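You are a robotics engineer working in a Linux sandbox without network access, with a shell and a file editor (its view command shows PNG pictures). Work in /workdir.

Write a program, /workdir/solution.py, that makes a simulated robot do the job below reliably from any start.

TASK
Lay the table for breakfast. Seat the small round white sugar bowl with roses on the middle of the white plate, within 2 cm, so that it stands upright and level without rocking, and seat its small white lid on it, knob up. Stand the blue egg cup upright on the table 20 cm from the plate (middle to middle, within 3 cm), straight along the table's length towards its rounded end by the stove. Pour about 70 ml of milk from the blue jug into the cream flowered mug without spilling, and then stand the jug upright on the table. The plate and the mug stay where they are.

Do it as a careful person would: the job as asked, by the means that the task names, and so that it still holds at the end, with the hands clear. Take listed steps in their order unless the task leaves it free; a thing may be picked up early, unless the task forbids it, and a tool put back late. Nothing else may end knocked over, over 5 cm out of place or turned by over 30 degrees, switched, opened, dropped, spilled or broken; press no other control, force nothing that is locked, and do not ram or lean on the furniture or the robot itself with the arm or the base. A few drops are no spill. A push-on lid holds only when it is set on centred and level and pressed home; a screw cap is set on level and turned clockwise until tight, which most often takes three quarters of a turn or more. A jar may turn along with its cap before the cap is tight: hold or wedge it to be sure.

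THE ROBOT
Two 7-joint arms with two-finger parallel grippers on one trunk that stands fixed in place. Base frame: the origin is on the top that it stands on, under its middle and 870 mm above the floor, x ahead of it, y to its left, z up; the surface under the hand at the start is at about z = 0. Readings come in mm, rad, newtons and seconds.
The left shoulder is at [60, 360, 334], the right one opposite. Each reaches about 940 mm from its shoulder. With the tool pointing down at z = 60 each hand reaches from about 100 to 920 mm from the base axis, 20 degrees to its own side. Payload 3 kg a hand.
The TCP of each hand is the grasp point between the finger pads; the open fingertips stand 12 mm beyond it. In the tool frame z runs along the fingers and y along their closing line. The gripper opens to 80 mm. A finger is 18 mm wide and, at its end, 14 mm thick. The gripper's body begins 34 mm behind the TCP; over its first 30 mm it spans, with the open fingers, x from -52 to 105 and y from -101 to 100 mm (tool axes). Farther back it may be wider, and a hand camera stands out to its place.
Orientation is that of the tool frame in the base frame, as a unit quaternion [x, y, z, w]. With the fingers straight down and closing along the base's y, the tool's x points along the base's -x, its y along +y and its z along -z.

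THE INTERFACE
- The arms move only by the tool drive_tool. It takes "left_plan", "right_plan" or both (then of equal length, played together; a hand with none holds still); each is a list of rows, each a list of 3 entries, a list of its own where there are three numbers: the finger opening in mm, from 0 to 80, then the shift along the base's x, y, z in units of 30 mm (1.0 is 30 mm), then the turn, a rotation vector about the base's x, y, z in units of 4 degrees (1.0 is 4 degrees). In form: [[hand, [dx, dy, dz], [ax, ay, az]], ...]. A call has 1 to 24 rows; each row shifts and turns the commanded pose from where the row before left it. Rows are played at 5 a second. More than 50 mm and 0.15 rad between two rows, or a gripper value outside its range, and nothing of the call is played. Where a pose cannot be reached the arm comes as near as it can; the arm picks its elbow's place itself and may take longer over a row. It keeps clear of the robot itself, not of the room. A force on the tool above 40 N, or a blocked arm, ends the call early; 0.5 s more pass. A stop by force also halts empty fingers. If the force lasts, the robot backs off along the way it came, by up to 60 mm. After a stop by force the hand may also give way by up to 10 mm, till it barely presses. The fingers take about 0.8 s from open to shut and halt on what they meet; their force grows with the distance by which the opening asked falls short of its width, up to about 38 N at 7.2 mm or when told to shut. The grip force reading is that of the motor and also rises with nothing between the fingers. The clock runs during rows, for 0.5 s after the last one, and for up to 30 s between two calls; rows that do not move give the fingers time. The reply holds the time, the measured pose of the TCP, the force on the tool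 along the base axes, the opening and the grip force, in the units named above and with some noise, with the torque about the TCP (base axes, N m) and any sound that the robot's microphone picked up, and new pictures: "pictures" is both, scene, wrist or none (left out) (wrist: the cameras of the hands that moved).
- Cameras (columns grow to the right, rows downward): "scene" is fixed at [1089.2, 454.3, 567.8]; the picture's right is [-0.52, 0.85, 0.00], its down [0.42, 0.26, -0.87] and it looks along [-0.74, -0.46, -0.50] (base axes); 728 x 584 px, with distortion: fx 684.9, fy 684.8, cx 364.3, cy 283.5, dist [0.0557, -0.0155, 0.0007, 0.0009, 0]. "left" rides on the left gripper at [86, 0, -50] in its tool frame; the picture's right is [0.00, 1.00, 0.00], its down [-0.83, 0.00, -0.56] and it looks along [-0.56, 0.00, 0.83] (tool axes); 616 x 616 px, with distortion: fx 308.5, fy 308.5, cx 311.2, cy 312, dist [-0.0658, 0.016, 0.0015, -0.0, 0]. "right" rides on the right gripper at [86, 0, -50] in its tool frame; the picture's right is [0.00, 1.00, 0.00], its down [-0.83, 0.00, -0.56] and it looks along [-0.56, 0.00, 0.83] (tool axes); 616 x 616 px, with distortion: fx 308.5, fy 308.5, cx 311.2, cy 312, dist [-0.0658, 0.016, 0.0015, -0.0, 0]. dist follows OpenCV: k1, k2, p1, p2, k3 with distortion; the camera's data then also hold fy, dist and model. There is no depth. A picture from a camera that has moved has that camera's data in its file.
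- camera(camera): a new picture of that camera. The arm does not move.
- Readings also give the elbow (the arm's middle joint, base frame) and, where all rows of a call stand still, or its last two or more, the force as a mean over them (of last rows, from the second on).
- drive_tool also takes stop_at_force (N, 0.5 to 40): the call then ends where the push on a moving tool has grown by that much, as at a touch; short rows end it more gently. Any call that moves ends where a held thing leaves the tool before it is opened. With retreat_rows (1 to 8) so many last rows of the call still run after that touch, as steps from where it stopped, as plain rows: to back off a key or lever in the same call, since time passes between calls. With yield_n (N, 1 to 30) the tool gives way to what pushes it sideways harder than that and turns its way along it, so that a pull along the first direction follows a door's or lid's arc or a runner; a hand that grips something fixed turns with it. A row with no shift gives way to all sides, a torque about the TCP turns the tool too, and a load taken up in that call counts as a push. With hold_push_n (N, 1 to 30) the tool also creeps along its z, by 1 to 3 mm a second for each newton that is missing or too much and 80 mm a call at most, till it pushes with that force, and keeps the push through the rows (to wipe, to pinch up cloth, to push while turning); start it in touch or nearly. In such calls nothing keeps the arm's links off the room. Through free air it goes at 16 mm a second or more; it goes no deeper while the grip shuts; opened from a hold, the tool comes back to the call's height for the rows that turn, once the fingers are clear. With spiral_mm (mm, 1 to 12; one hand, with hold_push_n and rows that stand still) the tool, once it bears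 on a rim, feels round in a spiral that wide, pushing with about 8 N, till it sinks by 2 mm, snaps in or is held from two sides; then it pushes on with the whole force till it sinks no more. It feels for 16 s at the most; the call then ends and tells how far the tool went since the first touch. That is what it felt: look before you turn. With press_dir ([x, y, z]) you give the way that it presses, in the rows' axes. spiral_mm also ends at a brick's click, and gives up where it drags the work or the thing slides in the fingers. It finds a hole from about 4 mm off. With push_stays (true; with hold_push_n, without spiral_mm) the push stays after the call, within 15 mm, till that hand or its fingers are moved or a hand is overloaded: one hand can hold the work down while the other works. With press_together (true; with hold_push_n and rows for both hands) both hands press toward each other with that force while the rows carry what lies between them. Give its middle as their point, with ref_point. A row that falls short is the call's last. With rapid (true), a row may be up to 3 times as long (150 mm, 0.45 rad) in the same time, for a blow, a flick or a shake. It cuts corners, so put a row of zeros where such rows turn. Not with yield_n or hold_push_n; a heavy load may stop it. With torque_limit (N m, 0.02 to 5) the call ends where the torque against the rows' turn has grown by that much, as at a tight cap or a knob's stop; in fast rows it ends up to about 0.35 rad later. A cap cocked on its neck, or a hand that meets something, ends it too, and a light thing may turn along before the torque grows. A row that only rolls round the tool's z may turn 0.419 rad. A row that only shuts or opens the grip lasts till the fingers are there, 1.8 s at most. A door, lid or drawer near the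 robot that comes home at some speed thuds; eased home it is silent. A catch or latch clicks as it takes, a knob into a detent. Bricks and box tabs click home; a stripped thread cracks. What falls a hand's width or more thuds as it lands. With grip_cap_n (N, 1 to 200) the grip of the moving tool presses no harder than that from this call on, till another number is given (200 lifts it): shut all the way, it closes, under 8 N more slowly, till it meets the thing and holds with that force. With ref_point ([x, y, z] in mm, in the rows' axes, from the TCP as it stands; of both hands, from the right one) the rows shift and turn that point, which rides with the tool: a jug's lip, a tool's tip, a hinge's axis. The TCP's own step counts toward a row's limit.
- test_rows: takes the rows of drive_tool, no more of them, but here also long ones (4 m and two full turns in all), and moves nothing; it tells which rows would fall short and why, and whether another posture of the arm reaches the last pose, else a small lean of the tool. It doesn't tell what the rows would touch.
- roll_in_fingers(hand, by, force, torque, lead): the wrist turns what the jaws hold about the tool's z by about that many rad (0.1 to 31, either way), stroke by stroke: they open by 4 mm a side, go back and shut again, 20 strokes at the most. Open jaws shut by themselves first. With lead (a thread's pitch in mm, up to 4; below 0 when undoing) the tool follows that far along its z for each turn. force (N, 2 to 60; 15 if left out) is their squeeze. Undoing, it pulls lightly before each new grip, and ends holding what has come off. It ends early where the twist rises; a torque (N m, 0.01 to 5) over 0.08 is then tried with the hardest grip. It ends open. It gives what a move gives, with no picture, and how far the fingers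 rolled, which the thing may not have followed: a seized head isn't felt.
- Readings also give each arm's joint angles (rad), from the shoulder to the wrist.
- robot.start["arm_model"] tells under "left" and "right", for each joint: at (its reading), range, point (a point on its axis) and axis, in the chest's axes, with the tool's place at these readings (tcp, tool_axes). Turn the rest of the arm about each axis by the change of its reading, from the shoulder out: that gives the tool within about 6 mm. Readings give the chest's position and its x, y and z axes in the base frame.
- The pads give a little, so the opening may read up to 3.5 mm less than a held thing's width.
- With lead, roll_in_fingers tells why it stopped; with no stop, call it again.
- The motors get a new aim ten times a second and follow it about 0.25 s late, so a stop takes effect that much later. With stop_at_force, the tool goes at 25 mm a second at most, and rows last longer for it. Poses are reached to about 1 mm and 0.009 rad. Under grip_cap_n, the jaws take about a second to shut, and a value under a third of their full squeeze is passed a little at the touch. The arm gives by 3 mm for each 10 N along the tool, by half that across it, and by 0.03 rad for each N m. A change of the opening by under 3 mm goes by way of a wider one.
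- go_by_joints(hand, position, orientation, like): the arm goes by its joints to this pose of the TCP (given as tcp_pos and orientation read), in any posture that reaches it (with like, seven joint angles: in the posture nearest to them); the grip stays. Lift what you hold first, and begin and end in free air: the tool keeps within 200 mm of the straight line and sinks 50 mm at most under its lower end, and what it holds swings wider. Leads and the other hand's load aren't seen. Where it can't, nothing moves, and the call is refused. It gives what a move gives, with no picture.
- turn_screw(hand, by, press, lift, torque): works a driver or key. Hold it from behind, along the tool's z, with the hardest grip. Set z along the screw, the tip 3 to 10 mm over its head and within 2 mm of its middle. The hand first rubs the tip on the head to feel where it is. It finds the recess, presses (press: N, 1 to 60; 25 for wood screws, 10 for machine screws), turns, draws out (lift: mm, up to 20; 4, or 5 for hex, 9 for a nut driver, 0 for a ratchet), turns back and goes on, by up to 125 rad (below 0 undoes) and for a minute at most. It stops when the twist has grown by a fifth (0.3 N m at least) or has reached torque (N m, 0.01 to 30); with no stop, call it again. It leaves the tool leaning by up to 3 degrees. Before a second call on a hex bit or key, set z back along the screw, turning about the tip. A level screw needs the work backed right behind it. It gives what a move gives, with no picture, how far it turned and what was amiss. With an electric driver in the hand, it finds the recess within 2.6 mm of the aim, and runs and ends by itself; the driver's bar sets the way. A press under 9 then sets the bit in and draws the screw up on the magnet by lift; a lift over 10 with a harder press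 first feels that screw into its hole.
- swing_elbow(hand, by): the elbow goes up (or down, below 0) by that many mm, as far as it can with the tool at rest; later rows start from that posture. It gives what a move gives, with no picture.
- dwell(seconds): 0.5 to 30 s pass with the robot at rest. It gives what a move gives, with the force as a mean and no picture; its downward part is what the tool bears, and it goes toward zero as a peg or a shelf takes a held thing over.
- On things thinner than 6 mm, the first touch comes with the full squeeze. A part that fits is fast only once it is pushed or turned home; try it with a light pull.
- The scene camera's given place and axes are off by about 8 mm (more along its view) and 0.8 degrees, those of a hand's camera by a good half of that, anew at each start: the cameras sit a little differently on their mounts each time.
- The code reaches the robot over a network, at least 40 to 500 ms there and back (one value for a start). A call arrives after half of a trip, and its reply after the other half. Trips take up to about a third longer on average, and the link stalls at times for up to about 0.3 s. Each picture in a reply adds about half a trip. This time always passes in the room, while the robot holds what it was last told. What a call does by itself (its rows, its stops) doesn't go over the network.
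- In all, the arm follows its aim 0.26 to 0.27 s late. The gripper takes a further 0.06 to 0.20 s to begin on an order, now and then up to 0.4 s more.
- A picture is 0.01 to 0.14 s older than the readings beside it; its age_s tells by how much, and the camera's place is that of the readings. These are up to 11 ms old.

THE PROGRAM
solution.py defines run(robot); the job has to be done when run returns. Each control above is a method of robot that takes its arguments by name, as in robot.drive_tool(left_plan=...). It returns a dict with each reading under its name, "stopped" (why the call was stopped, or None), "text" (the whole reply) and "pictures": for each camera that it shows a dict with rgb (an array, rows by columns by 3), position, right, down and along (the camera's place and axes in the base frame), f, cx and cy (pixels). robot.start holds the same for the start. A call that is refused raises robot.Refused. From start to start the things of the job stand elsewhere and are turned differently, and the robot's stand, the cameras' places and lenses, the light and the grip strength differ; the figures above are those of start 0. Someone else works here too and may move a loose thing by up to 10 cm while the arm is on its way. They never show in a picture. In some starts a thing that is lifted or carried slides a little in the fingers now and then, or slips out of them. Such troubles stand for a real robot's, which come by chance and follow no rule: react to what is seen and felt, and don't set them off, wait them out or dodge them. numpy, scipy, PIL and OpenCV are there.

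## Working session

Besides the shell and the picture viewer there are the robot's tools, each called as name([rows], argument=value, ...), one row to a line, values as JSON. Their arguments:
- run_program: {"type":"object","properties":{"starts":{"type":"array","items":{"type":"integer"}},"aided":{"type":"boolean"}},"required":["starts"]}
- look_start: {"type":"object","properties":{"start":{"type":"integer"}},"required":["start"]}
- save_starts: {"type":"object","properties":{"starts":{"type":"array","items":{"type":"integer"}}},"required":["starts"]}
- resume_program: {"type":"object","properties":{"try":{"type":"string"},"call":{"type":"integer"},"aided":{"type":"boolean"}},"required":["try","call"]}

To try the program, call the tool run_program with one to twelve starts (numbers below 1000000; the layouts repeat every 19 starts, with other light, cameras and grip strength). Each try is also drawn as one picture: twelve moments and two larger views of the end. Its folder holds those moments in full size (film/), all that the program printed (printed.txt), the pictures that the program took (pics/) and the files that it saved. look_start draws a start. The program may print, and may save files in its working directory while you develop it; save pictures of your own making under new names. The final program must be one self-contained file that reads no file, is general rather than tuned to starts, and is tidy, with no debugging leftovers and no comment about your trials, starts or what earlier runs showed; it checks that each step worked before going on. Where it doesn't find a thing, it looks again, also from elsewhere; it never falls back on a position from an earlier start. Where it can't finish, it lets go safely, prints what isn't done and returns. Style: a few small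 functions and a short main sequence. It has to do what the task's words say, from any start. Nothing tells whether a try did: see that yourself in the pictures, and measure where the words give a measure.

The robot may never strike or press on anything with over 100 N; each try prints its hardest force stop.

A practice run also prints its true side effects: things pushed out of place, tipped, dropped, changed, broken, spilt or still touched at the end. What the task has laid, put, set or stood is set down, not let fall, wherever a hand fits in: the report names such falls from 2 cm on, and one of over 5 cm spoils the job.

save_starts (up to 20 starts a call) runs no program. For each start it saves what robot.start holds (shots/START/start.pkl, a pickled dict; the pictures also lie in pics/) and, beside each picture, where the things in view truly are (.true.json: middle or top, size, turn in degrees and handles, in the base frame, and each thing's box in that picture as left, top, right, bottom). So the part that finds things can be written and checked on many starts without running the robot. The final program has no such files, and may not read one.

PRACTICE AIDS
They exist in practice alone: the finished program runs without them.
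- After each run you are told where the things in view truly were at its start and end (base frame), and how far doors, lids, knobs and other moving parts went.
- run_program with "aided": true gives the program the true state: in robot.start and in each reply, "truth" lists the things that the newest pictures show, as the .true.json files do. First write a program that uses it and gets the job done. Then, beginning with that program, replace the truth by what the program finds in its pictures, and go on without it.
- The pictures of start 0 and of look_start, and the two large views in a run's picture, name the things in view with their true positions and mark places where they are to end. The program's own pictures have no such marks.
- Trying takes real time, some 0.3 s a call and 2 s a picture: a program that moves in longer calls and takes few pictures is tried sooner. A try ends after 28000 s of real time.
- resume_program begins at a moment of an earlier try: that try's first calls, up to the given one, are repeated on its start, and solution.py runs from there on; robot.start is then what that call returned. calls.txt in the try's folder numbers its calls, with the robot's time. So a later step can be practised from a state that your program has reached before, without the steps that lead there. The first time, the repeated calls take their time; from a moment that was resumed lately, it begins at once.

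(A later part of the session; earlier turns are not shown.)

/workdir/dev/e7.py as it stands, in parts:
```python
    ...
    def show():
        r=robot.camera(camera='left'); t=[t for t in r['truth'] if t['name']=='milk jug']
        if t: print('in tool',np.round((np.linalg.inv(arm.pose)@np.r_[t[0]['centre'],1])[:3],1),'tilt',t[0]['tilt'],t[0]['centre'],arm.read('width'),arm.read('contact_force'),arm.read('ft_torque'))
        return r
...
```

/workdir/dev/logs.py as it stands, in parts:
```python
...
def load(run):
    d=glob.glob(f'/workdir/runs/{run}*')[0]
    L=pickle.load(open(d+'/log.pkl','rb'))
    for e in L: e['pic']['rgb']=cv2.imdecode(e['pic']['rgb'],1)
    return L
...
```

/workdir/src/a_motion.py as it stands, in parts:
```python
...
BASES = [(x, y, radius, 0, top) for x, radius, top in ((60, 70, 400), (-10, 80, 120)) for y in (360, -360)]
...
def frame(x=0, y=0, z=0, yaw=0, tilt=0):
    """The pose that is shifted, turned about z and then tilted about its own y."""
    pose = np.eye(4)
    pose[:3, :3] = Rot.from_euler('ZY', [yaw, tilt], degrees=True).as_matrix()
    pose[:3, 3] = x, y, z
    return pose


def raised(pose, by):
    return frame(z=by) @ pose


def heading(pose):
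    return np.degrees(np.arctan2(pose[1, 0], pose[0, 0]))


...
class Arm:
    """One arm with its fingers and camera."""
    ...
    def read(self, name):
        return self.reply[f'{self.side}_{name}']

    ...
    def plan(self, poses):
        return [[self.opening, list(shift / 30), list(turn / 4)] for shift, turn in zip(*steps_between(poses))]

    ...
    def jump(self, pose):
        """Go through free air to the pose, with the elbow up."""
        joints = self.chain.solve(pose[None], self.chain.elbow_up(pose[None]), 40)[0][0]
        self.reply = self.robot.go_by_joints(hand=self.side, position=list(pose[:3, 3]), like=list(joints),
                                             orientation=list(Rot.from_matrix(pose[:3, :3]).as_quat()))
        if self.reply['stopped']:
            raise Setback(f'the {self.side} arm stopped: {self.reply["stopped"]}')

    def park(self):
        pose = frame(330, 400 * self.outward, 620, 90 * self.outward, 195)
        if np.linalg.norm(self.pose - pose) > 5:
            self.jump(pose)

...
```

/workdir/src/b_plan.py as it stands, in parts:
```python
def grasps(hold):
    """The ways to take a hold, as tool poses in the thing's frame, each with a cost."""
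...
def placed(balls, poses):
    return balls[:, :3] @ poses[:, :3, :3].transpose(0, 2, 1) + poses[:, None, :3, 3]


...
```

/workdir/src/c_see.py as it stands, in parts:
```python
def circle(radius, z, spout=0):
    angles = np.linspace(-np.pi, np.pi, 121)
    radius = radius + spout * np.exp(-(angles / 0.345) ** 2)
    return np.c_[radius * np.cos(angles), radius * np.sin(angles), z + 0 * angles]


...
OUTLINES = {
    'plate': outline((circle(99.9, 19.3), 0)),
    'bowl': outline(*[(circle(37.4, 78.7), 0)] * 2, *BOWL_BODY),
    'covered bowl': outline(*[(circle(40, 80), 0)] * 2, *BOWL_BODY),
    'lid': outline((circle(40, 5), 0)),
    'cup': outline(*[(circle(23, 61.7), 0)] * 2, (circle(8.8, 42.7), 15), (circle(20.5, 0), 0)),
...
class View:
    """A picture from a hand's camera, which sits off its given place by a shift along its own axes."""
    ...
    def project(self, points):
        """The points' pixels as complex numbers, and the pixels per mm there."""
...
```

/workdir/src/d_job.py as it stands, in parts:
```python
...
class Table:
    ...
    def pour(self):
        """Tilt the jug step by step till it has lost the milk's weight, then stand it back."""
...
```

run_program(starts=[26,36,25], aided=true)

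```text
start 26: the program ran to its end; ended at 399 s after 167 calls; force stops 0; side effects: none; picture: runs/024_start26/film.png
truly, at the start (base frame, mm): rose sugar bowl middle [270.0, -344.0, 39.0], turned -22.0 degrees; side plate top [285.0, -140.0, 6.0], turned -180.0 degrees; sugar bowl lid middle [387.0, -477.0, 21.0], turned -176.0 degrees; egg cup middle [522.0, -292.0, 31.0], turned 102.0 degrees; work table top [250.0, 60.0, 0.0], turned -180.0 degrees; milk jug middle [322.0, 239.0, 50.0], turned -25.0 degrees; flowered mug middle [416.0, 74.0, 32.0], turned -48.0 degrees; side plate middle [285.0, -140.0, 10.0], turned -180.0 degrees
truly, at the end (base frame, mm): rose sugar bowl middle [285.0, -142.0, 45.0], turned -24.0 degrees; sugar bowl lid middle [283.0, -142.0, 102.0], turned -180.0 degrees; egg cup middle [285.0, -340.0, 31.0], turned 102.0 degrees; work table top [250.0, 60.0, 0.0], turned -180.0 degrees; milk jug middle [320.0, 238.0, 50.0], turned -22.0 degrees; flowered mug middle [416.0, 74.0, 32.0], turned -48.0 degrees
over the bowl.
survey #8 t 88 plate err [-0.4  1.   0. ] | jug err [-2.2  1.5  0. ] yaw 1 | cup err [0.9 1.6 0. ] | mug err [-0.1  0.1  0. ] yaw 0 | bowl err [0.7 0.7 0. ] yaw 2 | lid err [ 0.3 -0.   0. ]
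plan 48 -> #0 bowl left score 0.92 lean -0 spin -0 height 50 to [ 285. -139.   50.] t 114
   #14 look bowl score 0.68 moved [-1.  -0.6  0. ] -0 err [-0.2  0.1  0. ] yaw 1
   #15 look bowl score 0.67 moved [0.8 0.5 0. ] -0 err [0.5 0.6 0. ] yaw 0
   grip 72.7 22.1 [-0.1, 0.4, 1.1] None
   #16 look plate score 0.40 moved [-0.4 -0.4  0. ] 0 err [-0.7  0.6  0. ]
   #16 grasp_seen bowl score 0.64 moved [ 0.   1.2 -0.9] 4 err [0.1 1.4 0.4] yaw 4
   contact 0.2
   #17 look bowl score 0.68 moved [ 1.3 -1.6 -0. ] 3 err [ 0.5  1.  -0. ] yaw 6
plan 59 -> #0 lid right score 0.70 lean 15 spin 180 height 114 to [ 286. -141.  114.] t 156
   #18 look lid score 0.80 moved [0. 0. 0.] 0 err [ 0.3 -0.   0. ]
   #19 look lid score 0.88 moved [0.  0.2 0. ] 0 err [0.3 0.2 0. ]
   grip 3.8 22.0 [-0.6, 0.1, 0.4] None
   #20 look bowl score 0.63 moved [-1.  -0.8  0. ] -6 err [-0.5  0.3 -0. ] yaw 0
   #20 grasp_seen lid score 0.69 moved [ 0.5 -0.3 -0.5] 0 err [-0.1 -0.7  0.7]
   contact 0.2
   #21 look lid score 0.78 moved [-0.8  0.5  0. ] 0 err [0.7 0.8 0. ]
plan 100 -> #0 cup left score 0.96 lean -0 spin 180 height 30 to [ 284. -339.   30.] t 199
   #22 look cup score 0.78 moved [-2.3 -1.3  0. ] 0 err [-1.3  0.3  0. ]
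   #23 look cup score 0.80 moved [ 0.2 -0.2  0. ] 0 err [-1.1  0.1  0. ]
   grip 47.3 21.7 [-0.1, -0.4, 0.0] None
   contact -0.8
   #24 look cup score 0.78 moved [0.3 0.3 0. ] 0 err [-0.4  0.9  0. ]
plan 4 -> #0 jug wall right score 0.73 lean 20 spin 51 height 94 to [446.  69.  94.] t 235
   #25 look jug score 0.90 moved [ 1.  -2.1  0. ] 0 err [-1.1 -0.6  0. ] yaw 1
   #26 look jug score 0.88 moved [ 0.3 -0.3  0. ] 0 err [-0.8 -0.9  0. ] yaw 1
   grip 6.4 22.5 [0.2, 0.3, 0.7] None
   #27 grasp_seen jug score 0.66 moved [ 1.3 -1.9  2.1] 2 err [ 1.5 -1.3  1.8] yaw 0
   weigh 30s 3.59 -> 0 ml
   #28 look mug score 0.61 moved [ 0.9 -0.3  0. ] 0 err [ 0.8 -0.2  0. ] yaw 0
   weigh 3s 3.53 -> 6 ml
   weigh 3s 3.43 -> 16 ml
   weigh 3s 3.44 -> 15 ml
   weigh 3s 3.31 -> 28 ml
   weigh 3s 3.16 -> 43 ml
   weigh 20s 2.99 -> 59 ml
   weigh 20s 2.85 -> 73 ml
   contact -0.6
survey #29 t 396 plate err [0.1 1.1 0. ] | jug err [-2.6  0.2  0. ] yaw 1 | cup err [0.5 1.6 0. ] | mug err [1.3 1.5 0. ] yaw -3 | bowl err [-1.2  1.7  0. ] yaw 0 | lid err [0.8 1.7 0. ]
The table is laid.

start 36: the program ran to its end; ended at 747 s after 420 calls; force stops 0; side effects: none; picture: runs/024_start36/film.png
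truly, at the start (base frame, mm): rose sugar bowl middle [25.0, -152.0, 39.0], turned -45.0 degrees; side plate top [164.0, 34.0, 6.0], turned -180.0 degrees; sugar bowl lid middle [336.0, -136.0, 21.0], turned -163.0 degrees; egg cup middle [436.0, 90.0, 31.0], turned -141.0 degrees; milk jug middle [254.0, 499.0, 50.0], turned 72.0 degrees; flowered mug middle [471.0, 387.0, 32.0], turned -55.0 degrees; side plate middle [164.0, 34.0, 10.0], turned -180.0 degrees
truly, at the end (base frame, mm): rose sugar bowl middle [25.0, -152.0, 39.0], turned -45.0 degrees; side plate top [164.0, 34.0, 6.0], turned -180.0 degrees; sugar bowl lid middle [336.0, -136.0, 21.0], turned -163.0 degrees; egg cup middle [436.0, 90.0, 31.0], turned -141.0 degrees; work table top [200.0, 60.0, 0.0], turned -180.0 degrees; milk jug middle [254.0, 499.0, 50.0], turned 72.0 degrees; flowered mug middle [471.0, 387.0, 32.0], turned -55.0 degrees
late err [-1.2 -1.9  0. ] | jug err [-3.8 -1.4  0. ] yaw -2 | cup err [ 0.1 -0.3  0. ] | mug err [-1.5 -0.6  0. ] yaw -1 | bowl err [-2. -1.  0.] yaw -2 | lid err [-1.7 -0.5  0. ]
plan 25 -> None
Setback: no arm can take the bowl there.
survey #6 t 179 plate err [-1.5 -1.8  0. ] | jug err [-3.9 -1.8  0. ] yaw -2 | cup err [ 0.4 -1.   0. ] | mug err [-1.2 -0.4  0. ] yaw -2 | lid err [-1.7 -0.4  0. ]
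Setback: not seen standing: bowl.
survey #12 t 217 plate err [-1.1 -1.5  0. ] | jug err [-4.  -1.1  0. ] yaw -2 | cup err [-0.1 -1.2  0. ] | mug err [-1.7 -1.   0. ] yaw 0 | bowl err [-0.8 -0.5  0. ] yaw -2 | lid err [-1.4 -0.7  0. ]
plan 26 -> None
Setback: no arm can take the bowl there.
survey #18 t 360 plate err [-1.3 -1.8  0. ] | jug err [-4.4 -1.9  0. ] yaw -2 | cup err [-0.2 -0.1  0. ] | mug err [-2.1 -1.5  0. ] yaw 1 | lid err [-2.  -0.5  0. ]
Setback: not seen standing: bowl.
survey #24 t 400 plate err [-1.2 -1.7  0. ] | jug err [-3.9 -1.   0. ] yaw -2 | cup err [ 0.1 -0.5  0. ] | mug err [-1.2 -0.2  0. ] yaw -1 | bowl err [-2.1 -1.4  0. ] yaw -2 | lid err [-1.7 -0.5  0. ]
plan 25 -> None
Setback: no arm can take the bowl there.
survey #30 t 552 plate err [-1.2 -1.6  0. ] | jug err [-3.4 -1.8  0. ] yaw -2 | cup err [ 0.1 -0.6  0. ] | mug err [-1.  -0.8  0. ] yaw -2 | lid err [-1.5 -0.4  0. ]
Setback: not seen standing: bowl.
survey #36 t 590 plate err [-0.7 -1.8  0. ] | jug err [-3.9 -1.7  0. ] yaw -2 | cup err [-0.1 -1.3  0. ] | mug err [-1.4 -0.9  0. ] yaw -1 | bowl err [-0.9 -0.5  0. ] yaw -3 | lid err [-1.5 -0.5  0. ]
plan 27 -> None
Setback: no arm can take the bowl there.
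survey #42 t 727 plate err [-1.2 -1.8  0. ] | jug err [-4.1 -2.2  0. ] yaw 1 | cup err [-0.2 -0.7  0. ] | mug err [-2.3 -1.4  0. ] yaw 1 | lid err [-2.  -0.3  0. ]
Setback: not seen standing: bowl.
Traceback (most recent call last):
  File "solution.py", line 835, in run
    try: _run(robot)
         ~~~~^^^^^^^
  File "solution.py", line 774, in run
    print('Not done:', ', '.join(table.undone()))
                                 ~~~~~~~~~~~~^^
  File "solution.py", line 580, in undone
    steps = [name for name in ('bowl', 'lid', 'cup') if name not in self.things or apart(self.things[name], self.goal(name)) > 16
                                                                                                            ~~~~~~~~~^^^^^^
  File "solution.py", line 576, in goal
    return raised(self.things['bowl'], LID_SEAT)
                  ~~~~~~~~~~~^^^^^^^^
KeyError: 'bowl'

start 25: the program ran to its end; ended at 425 s after 188 calls; force stops 0; side effects: none; picture: runs/024_start25/film.png
truly, at the start (base frame, mm): rose sugar bowl middle [244.0, 457.0, 39.0], turned -124.0 degrees; side plate top [478.0, -44.0, 6.0], turned 0.0 degrees; sugar bowl lid middle [407.0, 341.0, 21.0], turned 103.0 degrees; egg cup middle [335.0, -42.0, 31.0], turned 170.0 degrees; work table top [250.0, -10.0, 0.0], turned 0.0 degrees; milk jug middle [509.0, -324.0, 50.0], turned 145.0 degrees; flowered mug middle [256.0, -389.0, 32.0], turned -125.0 degrees; side plate middle [478.0, -44.0, 10.0], turned 0.0 degrees
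truly, at the end (base frame, mm): rose sugar bowl middle [478.0, -46.0, 45.0], turned 177.0 degrees; sugar bowl lid middle [479.0, -48.0, 102.0], turned 103.0 degrees; egg cup middle [479.0, 156.0, 31.0], turned 169.0 degrees; work table top [250.0, -10.0, 0.0], turned 0.0 degrees; milk jug middle [230.0, -172.0, 50.0], turned 169.0 degrees; flowered mug middle [256.0, -389.0, 32.0], turned -125.0 degrees
7 -0.   0. ] 0 err [-0.8 -2.1  0. ] yaw -2
   #12 grasp_seen lid score 0.65 moved [-0.5  0.   0.2] 0 err [-1.6  0.4  1.1]
   contact 0.6
   #13 look lid score 0.71 moved [1. 0. 0.] 0 err [-0.9 -0.1  0. ]
plan 92 -> #0 cup left score 0.78 lean -0 spin 180 height 153 to [478. 156. 153.] t 143
   #14 look cup score 0.83 moved [1.  0.3 0. ] 0 err [-0.3 -0.4  0. ]
   #15 look cup score 0.76 moved [-1.2  0.2  0. ] 0 err [-1.5 -0.2  0. ]
   grip 47.5 23.0 [0.1, -0.2, 0.8] None
   contact 0.2
   #16 look cup score 0.84 moved [ 0.3 -1.6  0. ] 0 err [-0.5 -1.8  0. ]
plan 1 -> #0 jug wall left score 0.09 lean 20 spin -51 height 140 to [ 289. -302.  140.] t 178
   #17 look jug score 0.90 moved [1.4 0.  0. ] 0 err [ 0.6 -0.   0. ] yaw 2
   #18 look jug score 0.88 moved [-0.6 -0.3  0. ] 0 err [-0.  -0.3  0. ] yaw 2
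   grip 6.4 36.8 [-0.4, 0.5, -1.3] None
   #19 grasp_seen jug score 0.69 moved [-2.2 -2.6  1.7] -3 err [-1.5 -2.5  1.8] yaw 0
   weigh 30s 3.56 -> 0 ml
   #20 look mug score 0.84 moved [ 0.4 -0.7  0. ] 0 err [-0.6 -2.5  0. ] yaw -0
Setback: the left arm stopped: it fell short.
Setback: the left arm stopped: it fell short.
   contact 1.3
survey #21 t 280 plate err [-1.  -1.4  0. ] | jug err [0.  0.2 0. ] yaw 1 | cup err [ 0.3 -1.9  0. ] | mug err [-0.3 -1.8  0. ] yaw -1 | bowl err [-0.5 -1.3  0. ] yaw 2 | lid err [-1.5  0.7  0. ]
plan 0 -> None
plan 53 -> #0 jug left score 0.80 lean -15 spin 180 height 30 to [ 240. -160.   30.] t 318
   #27 look jug score 0.93 moved [0.6 0.  0. ] 0 err [0.6 0.2 0. ] yaw 1
   #28 look jug score 0.90 moved [0.  0.3 0. ] 0 err [0.6 0.4 0. ] yaw 1
   grip 61.1 24.1 [-0.6, -0.4, -0.2] None
   contact 0.6
   #29 look jug score 0.92 moved [-2.1  0.6  0. ] 0 err [-1.1  0.6  0. ] yaw 0
plan 1 -> #0 jug wall left score -0.06 lean 20 spin -51 height 94 to [ 290. -305.   94.] t 350
   #30 look jug score 0.89 moved [ 2.1 -2.5  0. ] -0 err [ 1.  -1.9  0. ] yaw -0
   #31 look jug score 0.88 moved [0.3 0.6 0. ] 0 err [ 1.3 -1.3  0. ] yaw 0
   grip 6.3 32.6 [0.1, -0.1, 0.4] None
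   #32 grasp_seen jug score 0.76 moved [-1.5 -2.   0.7] -4 err [-2.  -0.4  2. ] yaw 0
   #33 look mug score 0.79 moved [-0.6 -0.6  0. ] 1 err [-0.9 -2.4  0. ] yaw 0
   weigh 3s -0.53 -> 405 ml
Setback: the left arm stopped: it fell short.
   contact 2.7
survey #34 t 422 plate err [-1.  -1.9  0. ] | jug err [-0.4 -1.1  0. ] yaw -1 | cup err [ 0.2 -1.9  0. ] | mug err [-1.  -2.2  0. ] yaw -0 | bowl err [-0.9 -3.4  0. ] yaw 2 | lid err [-1.9 -1.4  0. ]
The table is laid.
```

View /workdir/runs/024_start25/film.png

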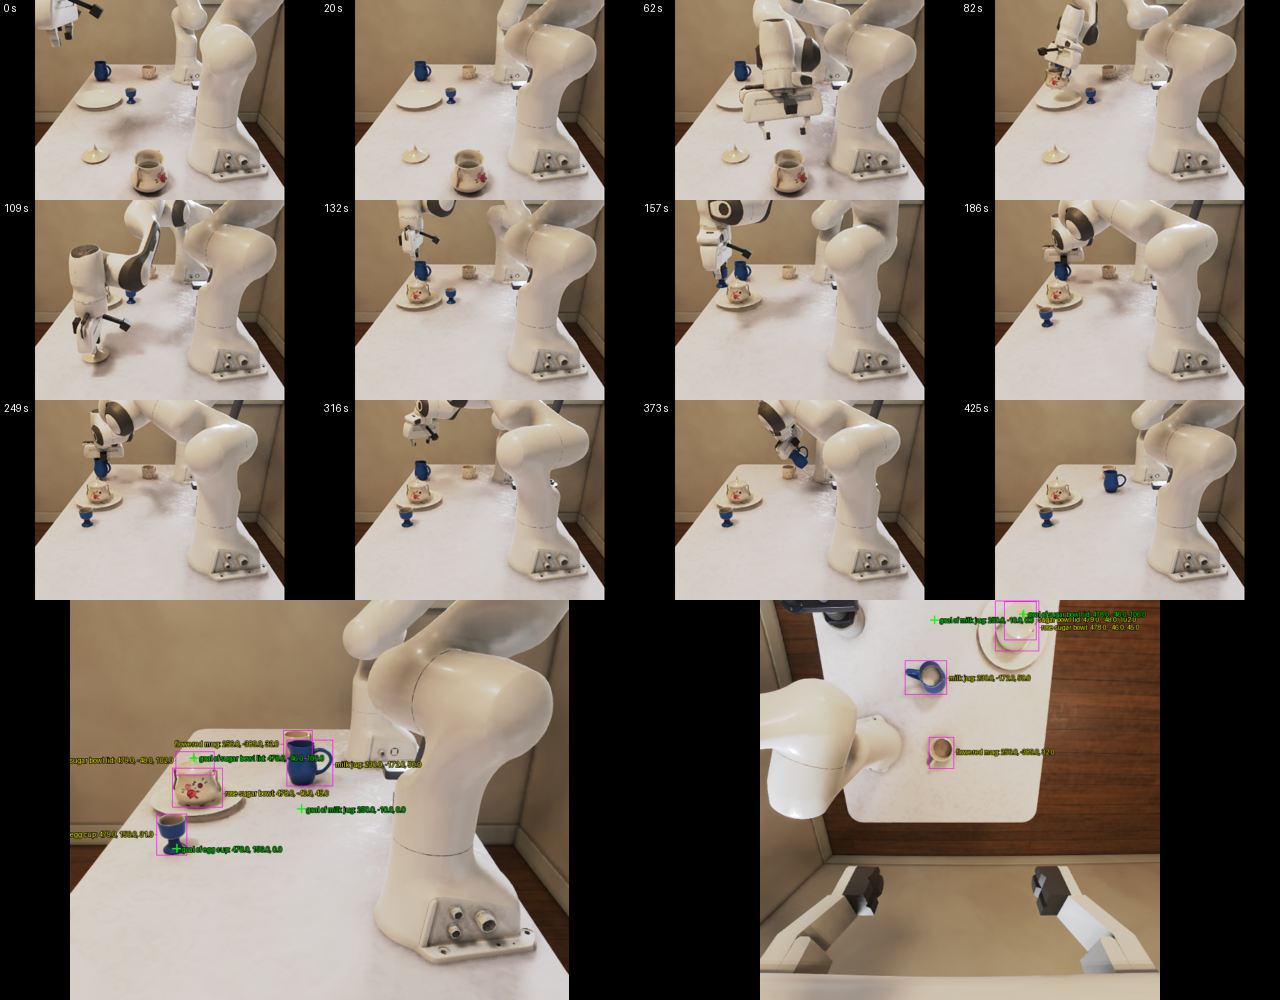

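```bash
cd /workdir; cat runs/024_start25/printed.txt | head -30; ls runs/024_start25 runs/024_start25/film; sed -n '85,188p' runs/024_start25/calls.txt | cut -c1-200
```

```text
survey #0 t 23 plate err [-1.1 -1.2  0. ] | jug err [-0.9 -0.   0. ] yaw 2 | cup err [-1.3 -0.7  0. ] | mug err [-1.  -1.8  0. ] yaw -1 | bowl err [ 0.2 -2.9  0. ] yaw -2 | lid err [-0.  -1.3  0. ]
plan 26 -> #0 bowl right score 0.08 lean 25 spin 50 height 72 to [477. -45.  72.] t 60
   #6 look bowl score 0.70 moved [-0.4  3.2  0. ] -0 err [-0.2  0.3  0. ] yaw -2
   #7 look bowl score 0.70 moved [-0.3 -0.3  0. ] 0 err [-0.4  0.   0. ] yaw -2
   grip 77.3 22.3 [-0.6, 0.3, 0.7] None
   #8 look plate score 0.43 moved [1.3 1.1 0. ] 0 err [ 0.2 -0.2  0. ]
   #8 grasp_seen bowl score 0.66 moved [2.5 1.  0.4] -1 err [0.5 0.7 2.4] yaw -3
   contact 2.2
   #9 look bowl score 0.61 moved [-0.4 -3.9 -0. ] -0 err [-0.2 -2.1 -0. ] yaw -3
plan 110 -> #0 lid right score 0.84 lean -0 spin 180 height 114 to [478. -48. 114.] t 103
   #10 look lid score 0.82 moved [-0.7  1.6  0. ] 0 err [-0.7  0.3  0. ]
   #11 look lid score 0.90 moved [-0.2 -0.5  0. ] 0 err [-0.9 -0.2  0. ]
   grip 15.5 22.8 [0.1, -0.1, -0.5] None
   #12 look bowl score 0.59 moved [-0.7 -0.   0. ] 0 err [-0.8 -2.1  0. ] yaw -2
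   #12 grasp_seen lid score 0.65 moved [-0.5  0.   0.2] 0 err [-1.6  0.4  1.1]
   contact 0.6
   #13 look lid score 0.71 moved [1. 0. 0.] 0 err [-0.9 -0.1  0. ]
plan 92 -> #0 cup left score 0.78 lean -0 spin 180 height 153 to [478. 156. 153.] t 143
   #14 look cup score 0.83 moved [1.  0.3 0. ] 0 err [-0.3 -0.4  0. ]
   #15 look cup score 0.76 moved [-1.2  0.2  0. ] 0 err [-1.5 -0.2  0. ]
   grip 47.5 23.0 [0.1, -0.2, 0.8] None
   contact 0.2
   #16 look cup score 0.84 moved [ 0.3 -1.6  0. ] 0 err [-0.5 -1.8  0. ]
plan 1 -> #0 jug wall left score 0.09 lean 20 spin -51 height 140 to [ 289. -302.  140.] t 178
   #17 look jug score 0.90 moved [1.4 0.  0. ] 0 err [ 0.6 -0.   0. ] yaw 2
   #18 look jug score 0.88 moved [-0.6 -0.3  0. ] 0 err [-0.  -0.3  0. ] yaw 2
   grip 6.4 36.8 [-0.4, 0.5, -1.3] None
   #19 grasp_seen jug score 0.69 moved [-2.2 -2.6  1.7] -3 err [-1.5 -2.5  1.8] yaw 0
   weigh 30s 3.56 -> 0 ml
   #20 look mug score 0.84 moved [ 0.4 -0.7  0. ] 0 err [-0.6 -2.5  0. ] yaw -0
runs/024_start25:
calls.txt
film
film.png
log.pkl
pics
printed.txt
solution.py

runs/024_start25/film:
00_0s.png
01_20s.png
02_62s.png
03_82s.png
04_109s.png
05_132s.png
06_157s.png
07_186s.png
08_249s.png
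09_316s.png
10_373s.png
11_425s.png
85 176.5 s go_by_joints
86 176.6 s test_rows
87 178.0 s drive_tool
88 178.1 s camera
89 179.7 s drive_tool
90 179.8 s camera
91 182.1 s drive_tool
92 184.5 s drive_tool
93 186.1 s drive_tool
94 187.5 s drive_tool
95 187.6 s camera
96 218.9 s dwell
97 223.2 s drive_tool
98 225.0 s drive_tool
99 225.1 s camera
100 228.2 s drive_tool
101 230.4 s drive_tool
102 232.8 s drive_tool
103 238.2 s drive_tool
104 243.6 s drive_tool
105 249.0 s drive_tool
106 249.8 s drive_tool
107 251.4 s drive_tool
108 252.4 s drive_tool
109 254.2 s drive_tool
110 255.1 s drive_tool
111 256.9 s drive_tool
112 258.5 s drive_tool
113 259.3 s drive_tool
114 266.6 s go_by_joints
115 266.7 s camera
116 269.6 s go_by_joints
117 269.6 s camera
118 271.7 s go_by_joints
119 271.8 s camera
120 274.3 s go_by_joints
121 274.8 s camera
122 277.6 s go_by_joints
123 277.7 s camera
124 279.8 s go_by_joints
125 279.9 s camera
126 282.4 s go_by_joints
127 316.0 s go_by_joints
128 316.1 s test_rows
129 317.5 s drive_tool
130 317.6 s camera
131 319.3 s drive_tool
132 319.4 s camera
133 321.1 s drive_tool
134 323.5 s drive_tool
135 325.2 s drive_tool
136 326.6 s drive_tool
137 331.2 s drive_tool
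138 332.6 s drive_tool
139 334.6 s drive_tool
140 335.6 s drive_tool
141 337.4 s drive_tool
142 338.8 s drive_tool
143 338.9 s camera
144 340.1 s drive_tool
145 340.9 s drive_tool
146 348.7 s go_by_joints
147 348.8 s test_rows
148 350.2 s drive_tool
149 350.3 s camera
150 352.0 s drive_tool
151 352.1 s camera
152 353.8 s drive_tool
153 356.2 s drive_tool
154 357.8 s drive_tool
155 359.2 s drive_tool
156 359.3 s camera
157 363.4 s drive_tool
158 365.4 s drive_tool
159 365.5 s camera
160 368.7 s drive_tool
161 370.9 s drive_tool
162 373.2 s drive_tool
163 376.9 s dwell
164 382.4 s drive_tool
165 384.6 s drive_tool
166 390.0 s drive_tool
167 395.0 s drive_tool
168 396.5 s drive_tool
169 397.6 s drive_tool
170 399.4 s drive_tool
171 400.2 s drive_tool
172 402.0 s drive_tool
173 403.4 s drive_tool
174 404.2 s drive_tool
175 410.0 s go_by_joints
176 410.1 s camera
177 412.7 s go_by_joints
178 412.8 s camera
179 414.6 s go_by_joints
180 414.6 s camera
181 417.3 s go_by_joints
182 417.6 s camera
183 420.2 s go_by_joints
184 420.3 s camera
185 422.2 s go_by_joints
186 422.3 s camera
187 425.0 s go_by_joints
```

View /workdir/runs/024_start25/film/10_373s.png

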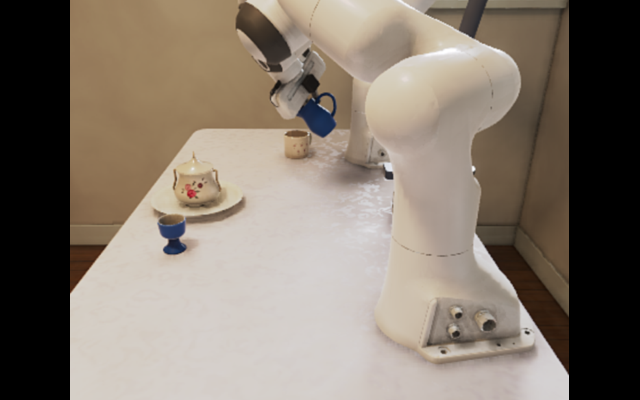

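```bash
cd /workdir; cat dev/plan_test.py dev/lay.py; cat dev/logs.py
```

```text
import sys,time; sys.path.insert(0,'dev')
exec(open('src/a_motion.py').read()+open('src/b_plan.py').read())
from lay import *
class R: pass
TAB={11:110,16:-40}
def desc(P):
    z=P.grasp[:3,2]; return f"{P.arm.side[0]} lean{np.degrees(np.arccos(-z[2])):.0f} sp{heading(P.grasp):.0f} h{P.route[1,2,3]:.0f} {P.score:.2f}"
def setup(s):
    r=R(); r.start=pickle.load(open(f'shots/{s}/start.pkl','rb'))
    arms=[Arm(r,'left'),Arm(r,'right')]
    T=layout(s,frame); tab=T.pop('table',None); ty=tab[1,3] if tab is not None else TAB[s]
    sg=1 if s in (6,8,15) else -1
    return arms,T,np.array([0,-sg,-sg*ty+600+130]),sg
if __name__=='__main__':
  for s in eval(sys.argv[1]):
    arms,T,wall,sg=setup(s)
    out=[]; t0=time.time()
    p=T['plate'][:3,3]
    for name,goal,pour in [('bowl',[p[0],p[1],6],0),('lid',[p[0],p[1],81],0),('cup',[p[0],p[1]+sg*200,0],0),('jug',T['mug'][:3,3],1)]:
        ob=cylinders(T,name)
        P=plans(arms,'jug wall' if pour else name,(pour_routes if pour else put_routes)(T[name],goal,ob),ob,wall) if pour or len(sys.argv)<3 else []
        out.append(f"{name} "+(desc(P[0])+f' ({len(P)})' if P else 'NONE'))
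        if pour and (not P or P[0].score<.3):
            sp=[frame(x,y,0,yaw) for x in (300,450) for y in (-300,0,300) for yaw in range(0,360,15)]
            P=plans(arms,'jug wall',[r for q in sp for r in pour_routes(q,goal,ob,[0])],ob,wall); out.append('relayed '+(' ; '.join(desc(q)+f' {q.route[0,:2,3]} {heading(q.route[0]):.0f}' for q in P[:3]) if P else 'NONE'))
        if not pour: T[name]=frame(*goal)
    print(s,' | '.join(out),round(time.time()-t0,1),flush=True)
import pickle, json, numpy as np
NAMES={'rose sugar bowl': 'bowl', 'sugar bowl lid': 'lid', 'egg cup': 'cup', 'milk jug': 'jug', 'flowered mug': 'mug', 'side plate': 'plate', 'work table': 'table'}
def parse(lst, frame):
    T={}
    for t in lst:
        k=NAMES.get(t['name'])
        if k is None: continue
        c=t.get('centre',t.get('top')); yaw=t['yaw']; z=t['foot_top_z'][0] if 'foot_top_z' in t else 0
        P=frame(c[0],c[1],z,yaw)
        if k=='jug': P=P@frame(-19,0,0,180)
        if k=='mug': P=P@frame(-19.5)
        T[k]=P
    return T
def layout(s, frame):
    T={}
    for c in ['scene','left','right']:
        T.update(parse(json.load(open(f'shots/{s}/pics/000_{c}.true.json'))['things'],frame))
    return T
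import pickle, cv2, glob, numpy as np
def load(run):
    d=glob.glob(f'/workdir/runs/{run}*')[0]
    L=pickle.load(open(d+'/log.pkl','rb'))
    for e in L: e['pic']['rgb']=cv2.imdecode(e['pic']['rgb'],1)
    return L
if __name__=='__main__':
    import sys
    from mont import mont
    L=load(sys.argv[1]); idx=eval(sys.argv[2]) if len(sys.argv)>2 else range(len(L))
    ims=[]
    for i in idx:
        if i>=len(L): break
        im=L[i]['pic']['rgb'][:,:,::-1].copy(); cv2.putText(im,f"{i} {L[i]['tag']} {L[i]['side'][0]}",(5,30),0,1,(0,160,0),2); ims.append(im)
    cv2.imwrite('/workdir/dev/show.png',mont(ims,int(sys.argv[3]) if len(sys.argv)>3 else 7,float(sys.argv[4]) if len(sys.argv)>4 else .45))
```

```bash
cd /workdir; cat > solution.py <<'E'
def run(robot):
    print(robot.start['text'][:1500])
    r=robot.dwell(seconds=3); print(r['text'][:1500])
    for c in ('scene','left','right'): robot.camera(camera=c)
E
```

```text
(no output)
```

resume_program(try="024_start25", call=162, aided=true)

```text
start 25: the program ran to its end; ended at 353 s after 4 calls; force stops 0; side effects: milk jug tipped; milk jug is still touched; picture: runs/025_start25/film.png
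truly, at the start (base frame, mm): rose sugar bowl middle [244.0, 457.0, 39.0], turned -124.0 degrees; side plate top [478.0, -44.0, 6.0], turned 0.0 degrees; sugar bowl lid middle [407.0, 341.0, 21.0], turned 103.0 degrees; egg cup middle [335.0, -42.0, 31.0], turned 170.0 degrees; work table top [250.0, -10.0, 0.0], turned 0.0 degrees; milk jug middle [509.0, -324.0, 50.0], turned 145.0 degrees; flowered mug middle [256.0, -389.0, 32.0], turned -125.0 degrees; side plate middle [478.0, -44.0, 10.0], turned 0.0 degrees
truly, at the end (base frame, mm): rose sugar bowl middle [478.0, -46.0, 45.0], turned 177.0 degrees; side plate top [478.0, -44.0, 6.0], turned 0.0 degrees; sugar bowl lid middle [479.0, -49.0, 102.0], turned 103.0 degrees; egg cup middle [479.0, 156.0, 31.0], turned 169.0 degrees; work table top [250.0, -10.0, 0.0], turned 0.0 degrees; milk jug middle [196.0, -370.0, 124.0], turned 177.0 degrees; flowered mug middle [256.0, -389.0, 32.0], turned -125.0 degrees
time: 349.4
left_tcp_pos: [217.4, -390.7, 150.7]
left_orientation: [0.882, -0.326, -0.251, 0.231]
left_contact_force: [12.7, 1.4, 1.0]
left_ft_torque: [0.06, -0.26, -0.42]
left_width: 7.5
left_grasp_force: 24.4
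left_joint angles: [0.731, 1.091, 0.787, 1.241, 0.019, 0.976, -2.69]
left_elbow: [250.0, 109.5, 428.3]
right_tcp_pos: [329.8, -400.1, 619.7]
right_orientation: [0.7, 0.702, 0.093, -0.094]
right_contact_force: [-0.5, 0.6, -0.3]
right_ft_torque: [0.01, -0.02, 0.01]
right_width: 80.0
right_grasp_force: 0.2
right_joint angles: [-0.48, -0.703, 0.058, 1.953, 0.302, 1.99, 1.239]
right_elbow: [-61.8, -289.6, 626.6]
left joints allow a turn about the tool's z of: [1.222, -5.061]
chest position: [0.1, -0.0, 334.1]
chest axes: [[1.0, 0.0, 0.0], [0.0, 1.0, 0.0], [0.0, 0.0, 1.0]]
time: 352.9
left_tcp_pos: [217.4, -390.8, 150.6]
left_orientation: [0.882, -0.326, -0.251, 0.231]
left_contact_force: [11.8, 1.6, 0.9]
left_mean force: [12.14, 1.59, 0.18]
left_ft_torque: [0.05, -0.26, -0.37]
left_width: 7.9
left_grasp_force: 24.1
left_joint angles: [0.731, 1.091, 0.787, 1.241, 0.019, 0.976, -2.69]
left_elbow: [250.0, 109.5, 428.3]
right_tcp_pos: [329.7, -400.1, 619.8]
right_orientation: [0.7, 0.702, 0.093, -0.094]
right_contact_force: [0.2, 0.6, -0.1]
right_mean force: [0.03, 0.03, 0.08]
right_ft_torque: [0.01, -0.02, 0.0]
right_width: 80.0
right_grasp_force: 0.0
right_joint angles: [-0.48, -0.703, 0.058, 1.953, 0.302, 1.99, 1.241]
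right_elbow: [-61.8, -289.6, 626.6]
chest position: [0.1, -0.0, 334.1]
chest axes: [[1.0, 0.0, 0.0], [0.0, 1.0, 0.0], [0.0, 0.0, 1.0]]
```

```bash
cd /workdir; ls runs/025_start25/pics; python - <<'E'
import cv2,glob,numpy as np
f=sorted(glob.glob('runs/025_start25/pics/*.png'))[-3:]; print(f)
ims=[cv2.imread(x) for x in f]; ims=[cv2.resize(i,None,fx=616/i.shape[0],fy=616/i.shape[0]) for i in ims]
cv2.imwrite('dev/show.png',np.hstack(ims))
E
```

```text
197_scene.json
197_scene.png
198_left.json
198_left.png
199_right.json
199_right.png
['runs/025_start25/pics/197_scene.png', 'runs/025_start25/pics/198_left.png', 'runs/025_start25/pics/199_right.png']
```

View /workdir/dev/show.png

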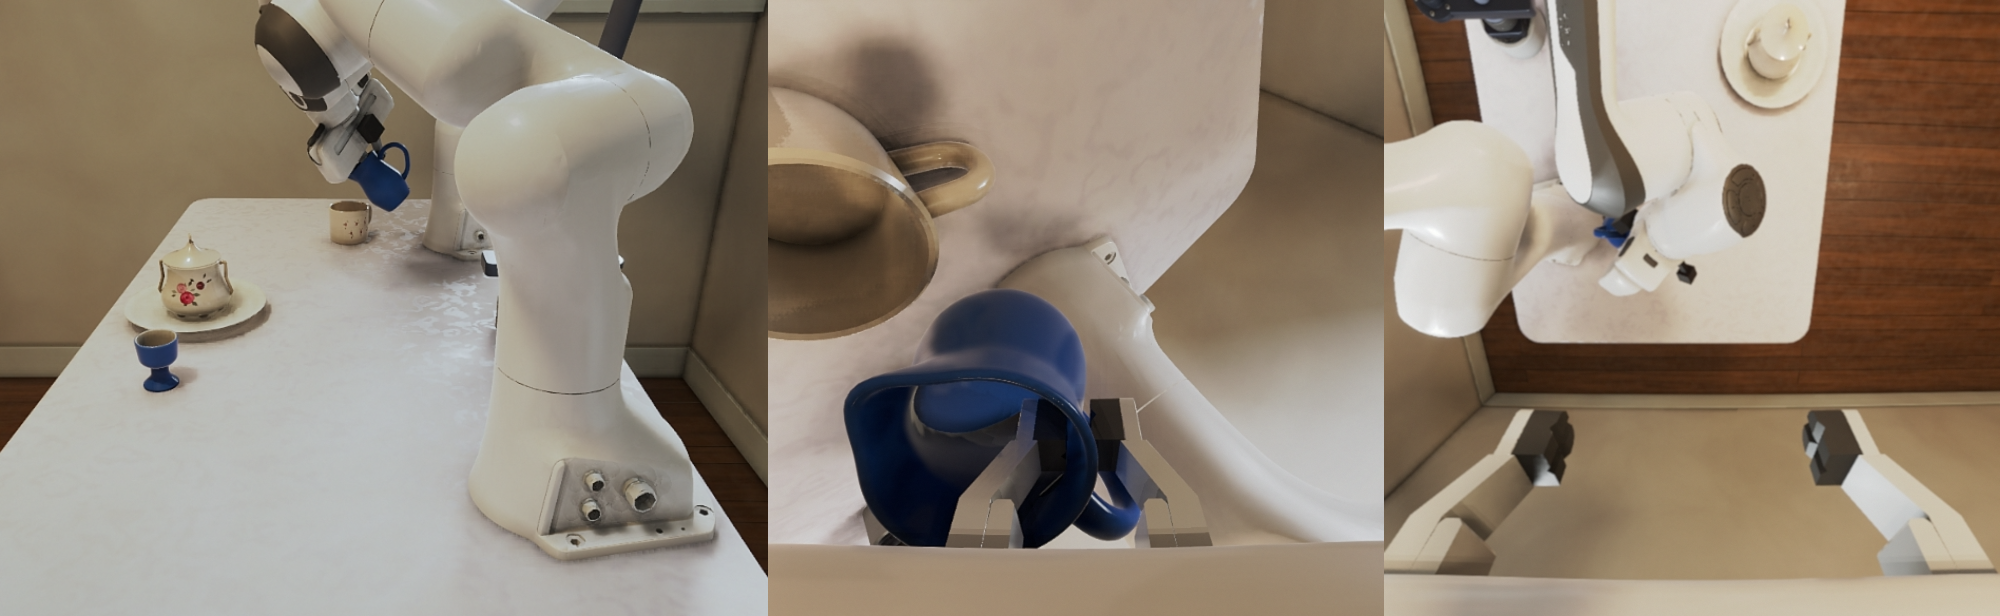

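```bash
cd /workdir; cat runs/025_start25/pics/197_scene.json; echo; python - <<'E'
import sys,json,pickle,cv2,numpy as np
exec(open('src/a_motion.py').read()+open('src/b_plan.py').read()+open('src/c_see.py').read())
st=pickle.load(open('shots/6/start.pkl','rb')); print(st['arm_model']['right']['point'][:2], st['chest position'])
T=frame(217.4,-390.8,150.6); T[:3,:3]=Rot.from_quat([0.882,-0.326,-0.251,0.231]).as_matrix()
g=grasps('jug wall')
for G,_ in g:
    J=T@np.linalg.inv(G); print(np.round(J[:3,3]),heading(J),np.degrees(np.arccos(J[2,2])), np.round(J@(39,0,100,1)),np.round(J@(-30,0,0,1)))
E
```

```text
{"position": [230.4, 952.3, 458.4], "right": [-0.9998, 0.0221, 0.0], "down": [0.0089, 0.4037, -0.9148], "along": [-0.0202, -0.9146, -0.4038], "f": 713.1, "cx": 364.3, "cy": 283.5, "fy": 713.0, "dist": [0.0557, -0.0155, 0.0007, 0.0009, 0], "model": "radial", "age_s": 0.071}
[[60.0, -360.0, 0.0], [60.0, -360.0, 0.0]] [-0.1, 0.1, 334.0]
[ 138. -410.  113.] -95.36439029393911 51.59174506120694 [ 213. -450.  179.    1.] [ 141. -381.  110.    1.]
[ 164. -372.   81.] 6.2832798839185955 51.59174506120694 [ 267. -370.  112.    1.] [ 146. -374.  104.    1.]
```

```bash
cd /workdir; python - <<'E'
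import sys,json,pickle,cv2,numpy as np
exec(open('src/a_motion.py').read()+open('src/b_plan.py').read()+open('src/c_see.py').read())
sys.path.insert(0,'dev')
T=frame(217.4,-390.8,150.6); T[:3,:3]=Rot.from_quat([0.882,-0.326,-0.251,0.231]).as_matrix()
J=T@np.linalg.inv(grasps('jug wall')[1][0])
ims=[]
for n in ('197_scene','198_left'):
    p=json.load(open(f'runs/025_start25/pics/{n}.json')); im=cv2.imread(f'runs/025_start25/pics/{n}.png'); p['rgb']=im; p={k:(np.array(v) if isinstance(v,list) else v) for k,v in p.items()}
    v=View(p,np.zeros(3)); big=cv2.resize(im,None,fx=2,fy=2)
    def dots(P,c):
        for q in v.project(P)[0].ravel(): cv2.circle(big,(int(q.real*2),int(q.imag*2)),1,c,-1)
    dots(placed(OUTLINES['jug'][0],J[None]),(0,255,0)); dots(placed(circle(28,0),J[None]),(0,255,0))
    for z in (0,113): dots(circle(70,z)+(60,-360,0),(0,0,255))
    dots(circle(33,62)+(267,-373,0),(255,0,0))
    ims.append(big[100:700,400:1200] if 'scene' in n else cv2.resize(big,(600,600)))
cv2.imwrite('dev/show.png',np.hstack(ims))
E
```

```text
(no output)
```

View /workdir/dev/show.png

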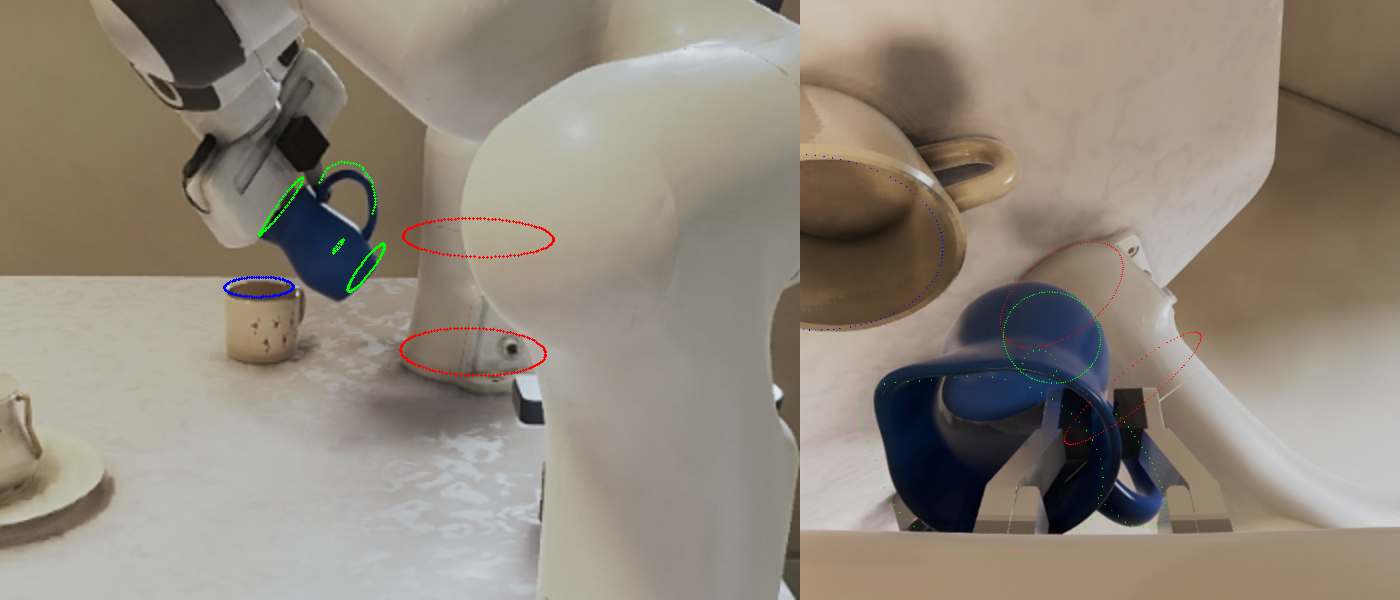

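```bash
cd /workdir
cat src/a_motion.py src/b_plan.py > solution.py; cat >> solution.py <<'E'
def run(robot):
    arms=[Arm(robot,'left'),Arm(robot,'right')]
    for a in arms: a.park()
    bowl=frame(25,-152,0,-45); seen=set()
    for a in arms:
        for flip in (0,180):
            try: a.jump(frame(330,-100,300,flip,180+(-20 if flip==0 else 20)))
            except robot.Refused as e: print('refused',a.side,flip,e); continue
            print(a.side,'flip',flip,a.read('joint angles'),a.read('elbow'))
            for d in (-20,-10,0,10,20,30,45):
                row=''
                for lean in (15,25,33,40,48,56,65):
                    G=frame(25,-152,62.5,d+flip,180+(-lean if flip==0 else lean))@frame(z=-3.5)
                    way=[frame(120,0,60)@G@frame(z=-75),G@frame(z=-75),G,raised(G,50),frame(140,60,50)@G]
                    r=robot.test_rows(**{f'{a.side}_plan':a.plan([a.pose,*way])})
                    bad=[k for k in r if 'fall short' in k]
                    row+=' ok ' if not bad else ' '+str(r[bad[0]])[:14].replace(' ','')+' '
                    if bad and d==0 and lean in (33,56): print('    ',lean,r['text'][:700].replace('\n',' / '))
                print('  dir',d,row)
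        a.park()
E
```

```text
(no output)
```

run_program(starts=[36], aided=true)

```text
start 36: the program ran to its end; ended at 113 s after 204 calls; force stops 0; side effects: none; picture: runs/026_start36/film.png
truly, at the start (base frame, mm): rose sugar bowl middle [25.0, -152.0, 39.0], turned -45.0 degrees; side plate top [164.0, 34.0, 6.0], turned -180.0 degrees; sugar bowl lid middle [336.0, -136.0, 21.0], turned -163.0 degrees; egg cup middle [436.0, 90.0, 31.0], turned -141.0 degrees; milk jug middle [254.0, 499.0, 50.0], turned 72.0 degrees; flowered mug middle [471.0, 387.0, 32.0], turned -55.0 degrees; side plate middle [164.0, 34.0, 10.0], turned -180.0 degrees
truly, at the end (base frame, mm): rose sugar bowl middle [25.0, -152.0, 39.0], turned -45.0 degrees; side plate top [164.0, 34.0, 6.0], turned -180.0 degrees; sugar bowl lid middle [336.0, -136.0, 21.0], turned -163.0 degrees; egg cup middle [436.0, 90.0, 31.0], turned -141.0 degrees; milk jug middle [254.0, 499.0, 50.0], turned 72.0 degrees; flowered mug middle [471.0, 387.0, 32.0], turned -55.0 degrees
dir 30  row1,2,3,4  row1,2,3,4  row1,2,3,4  row1,2,3,4  row1,2,3,4  row1,2,3,4  row1,2,3,4 
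  dir 45  row1,2,3,4  row1,2,3,4  row1,2,3,4  row1,2,3,4  row1,2,3,4  row1,2,3,4  row1,2,3,4 
right flip 0 [0.756, -0.623, 0.093, 2.822, -0.314, 0.726, 1.051] [-32.3, -436.3, 638.9]
  dir -20  row1,2,3,4  row1,5(row  row2(row2:  row2,3,5(r  row2,3,4,5  row2,3,4,5  row2,3,4,5 
  dir -10  row1,2,3,4  row1,2,3,4  row1,2,3,4  row1,2,3,4  row1,2,3,4  row1,2,3,4  row1,2,3,4 
     33 right hand would fall short: row 1, 2, 3, 4, 5 (row 1: joint 4 at its end (1 is at the shoulder); short by 130.0 mm and 0.105 rad; another posture of the arm reaches the last pose)
     56 right hand would fall short: row 1, 2, 3, 4, 5 (row 1: joint 4 at its end (1 is at the shoulder); short by 180.0 mm and 0.384 rad; another posture of the arm reaches the last pose)
  dir 0  row1,2,3,4  row1,2,3,4  row1,2,3,4  row1,2,3,4  row1,2,3,4  row1,2,3,4  row1,2,3,4 
  dir 10  row1,2,3,4  row1,2,3,4  row1,2,3,4  row1,2,3,4  row1,2,3,4  row1,2,3,4  row1,2,3,4 
  dir 20  row1,2,3,4  row1,2,3,4  row1,2,3,4  row1,2,3,4  row1,2,3,4  row1,2,3,4  row1,2,3,4 
  dir 30  row1,2,3,4  row1,2,3,4  row1,2,3,4  row1,2,3,4  row1,2,3,4  row1,2,3,4  row1,2,3,4 
  dir 45  row1,2,3,4  row1,2,3,4  row1,2,3,4  row1,2,3,4  row1,2,3,4  row1,2,3,4  row1,2,3,4 
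right flip 180 [0.798, -0.623, 0.049, 2.82, -0.353, 0.733, -2.063] [-27.0, -441.0, 637.9]
  dir -20  row1,2,3,4  row1,2,3,4  ok  row2,5(row  row2,3,4,5  row2,3,4,5  row1,2,3,4 
  dir -10  row1,2,3,4  row1,2,3,4  row1,2,3,4  row1,2,3,4  row1,2,3,4  row1,2,3,4  row1,2,3,4 
     33 right hand would fall short: row 1, 2, 3, 4, 5 (row 1: the arm would meet the robot's body; short by 130.0 mm and 0.105 rad; another posture of the arm reaches the last pose)
     56 right hand would fall short: row 1, 2, 3, 4, 5 (row 1: joint 4 at its end (1 is at the shoulder); short by 179.0 mm and 0.384 rad; no clear posture reaches the last pose from here; it does with the tool turned by [0.14, 0.0, 0.209] rad about the base axes)
  dir 0  row1,2,3,4  row1,2,3,4  row1,2,3,4  row1,2,3,4  row1,2,3,4  row1,2,3,4  row1,2,3,4 
  dir 10  row1,2,3,4  row1,2,3,4  row1,2,3,4  row1,2,3,4  row1,2,3,4  row1,2,3,4  row1,2,3,4 
  dir 20  row1,2,3,4  row1,2,3,4  row1,2,3,4  row1,2,3,4  row1,2,3,4  row1,2,3,4  row1,2,3,4 
  dir 30  row1,2,3,4  row1,2,3,4  row1,2,3,4  row1,2,3,4  row1,2,3,4  row1,2,3,4  row1,2,3,4 
  dir 45  row1,2,3,4  row1,2,3,4  row1,2,3,4  row1,2,3,4  row1,2,3,4  row1,2,3,4  row1,2,3,4
```

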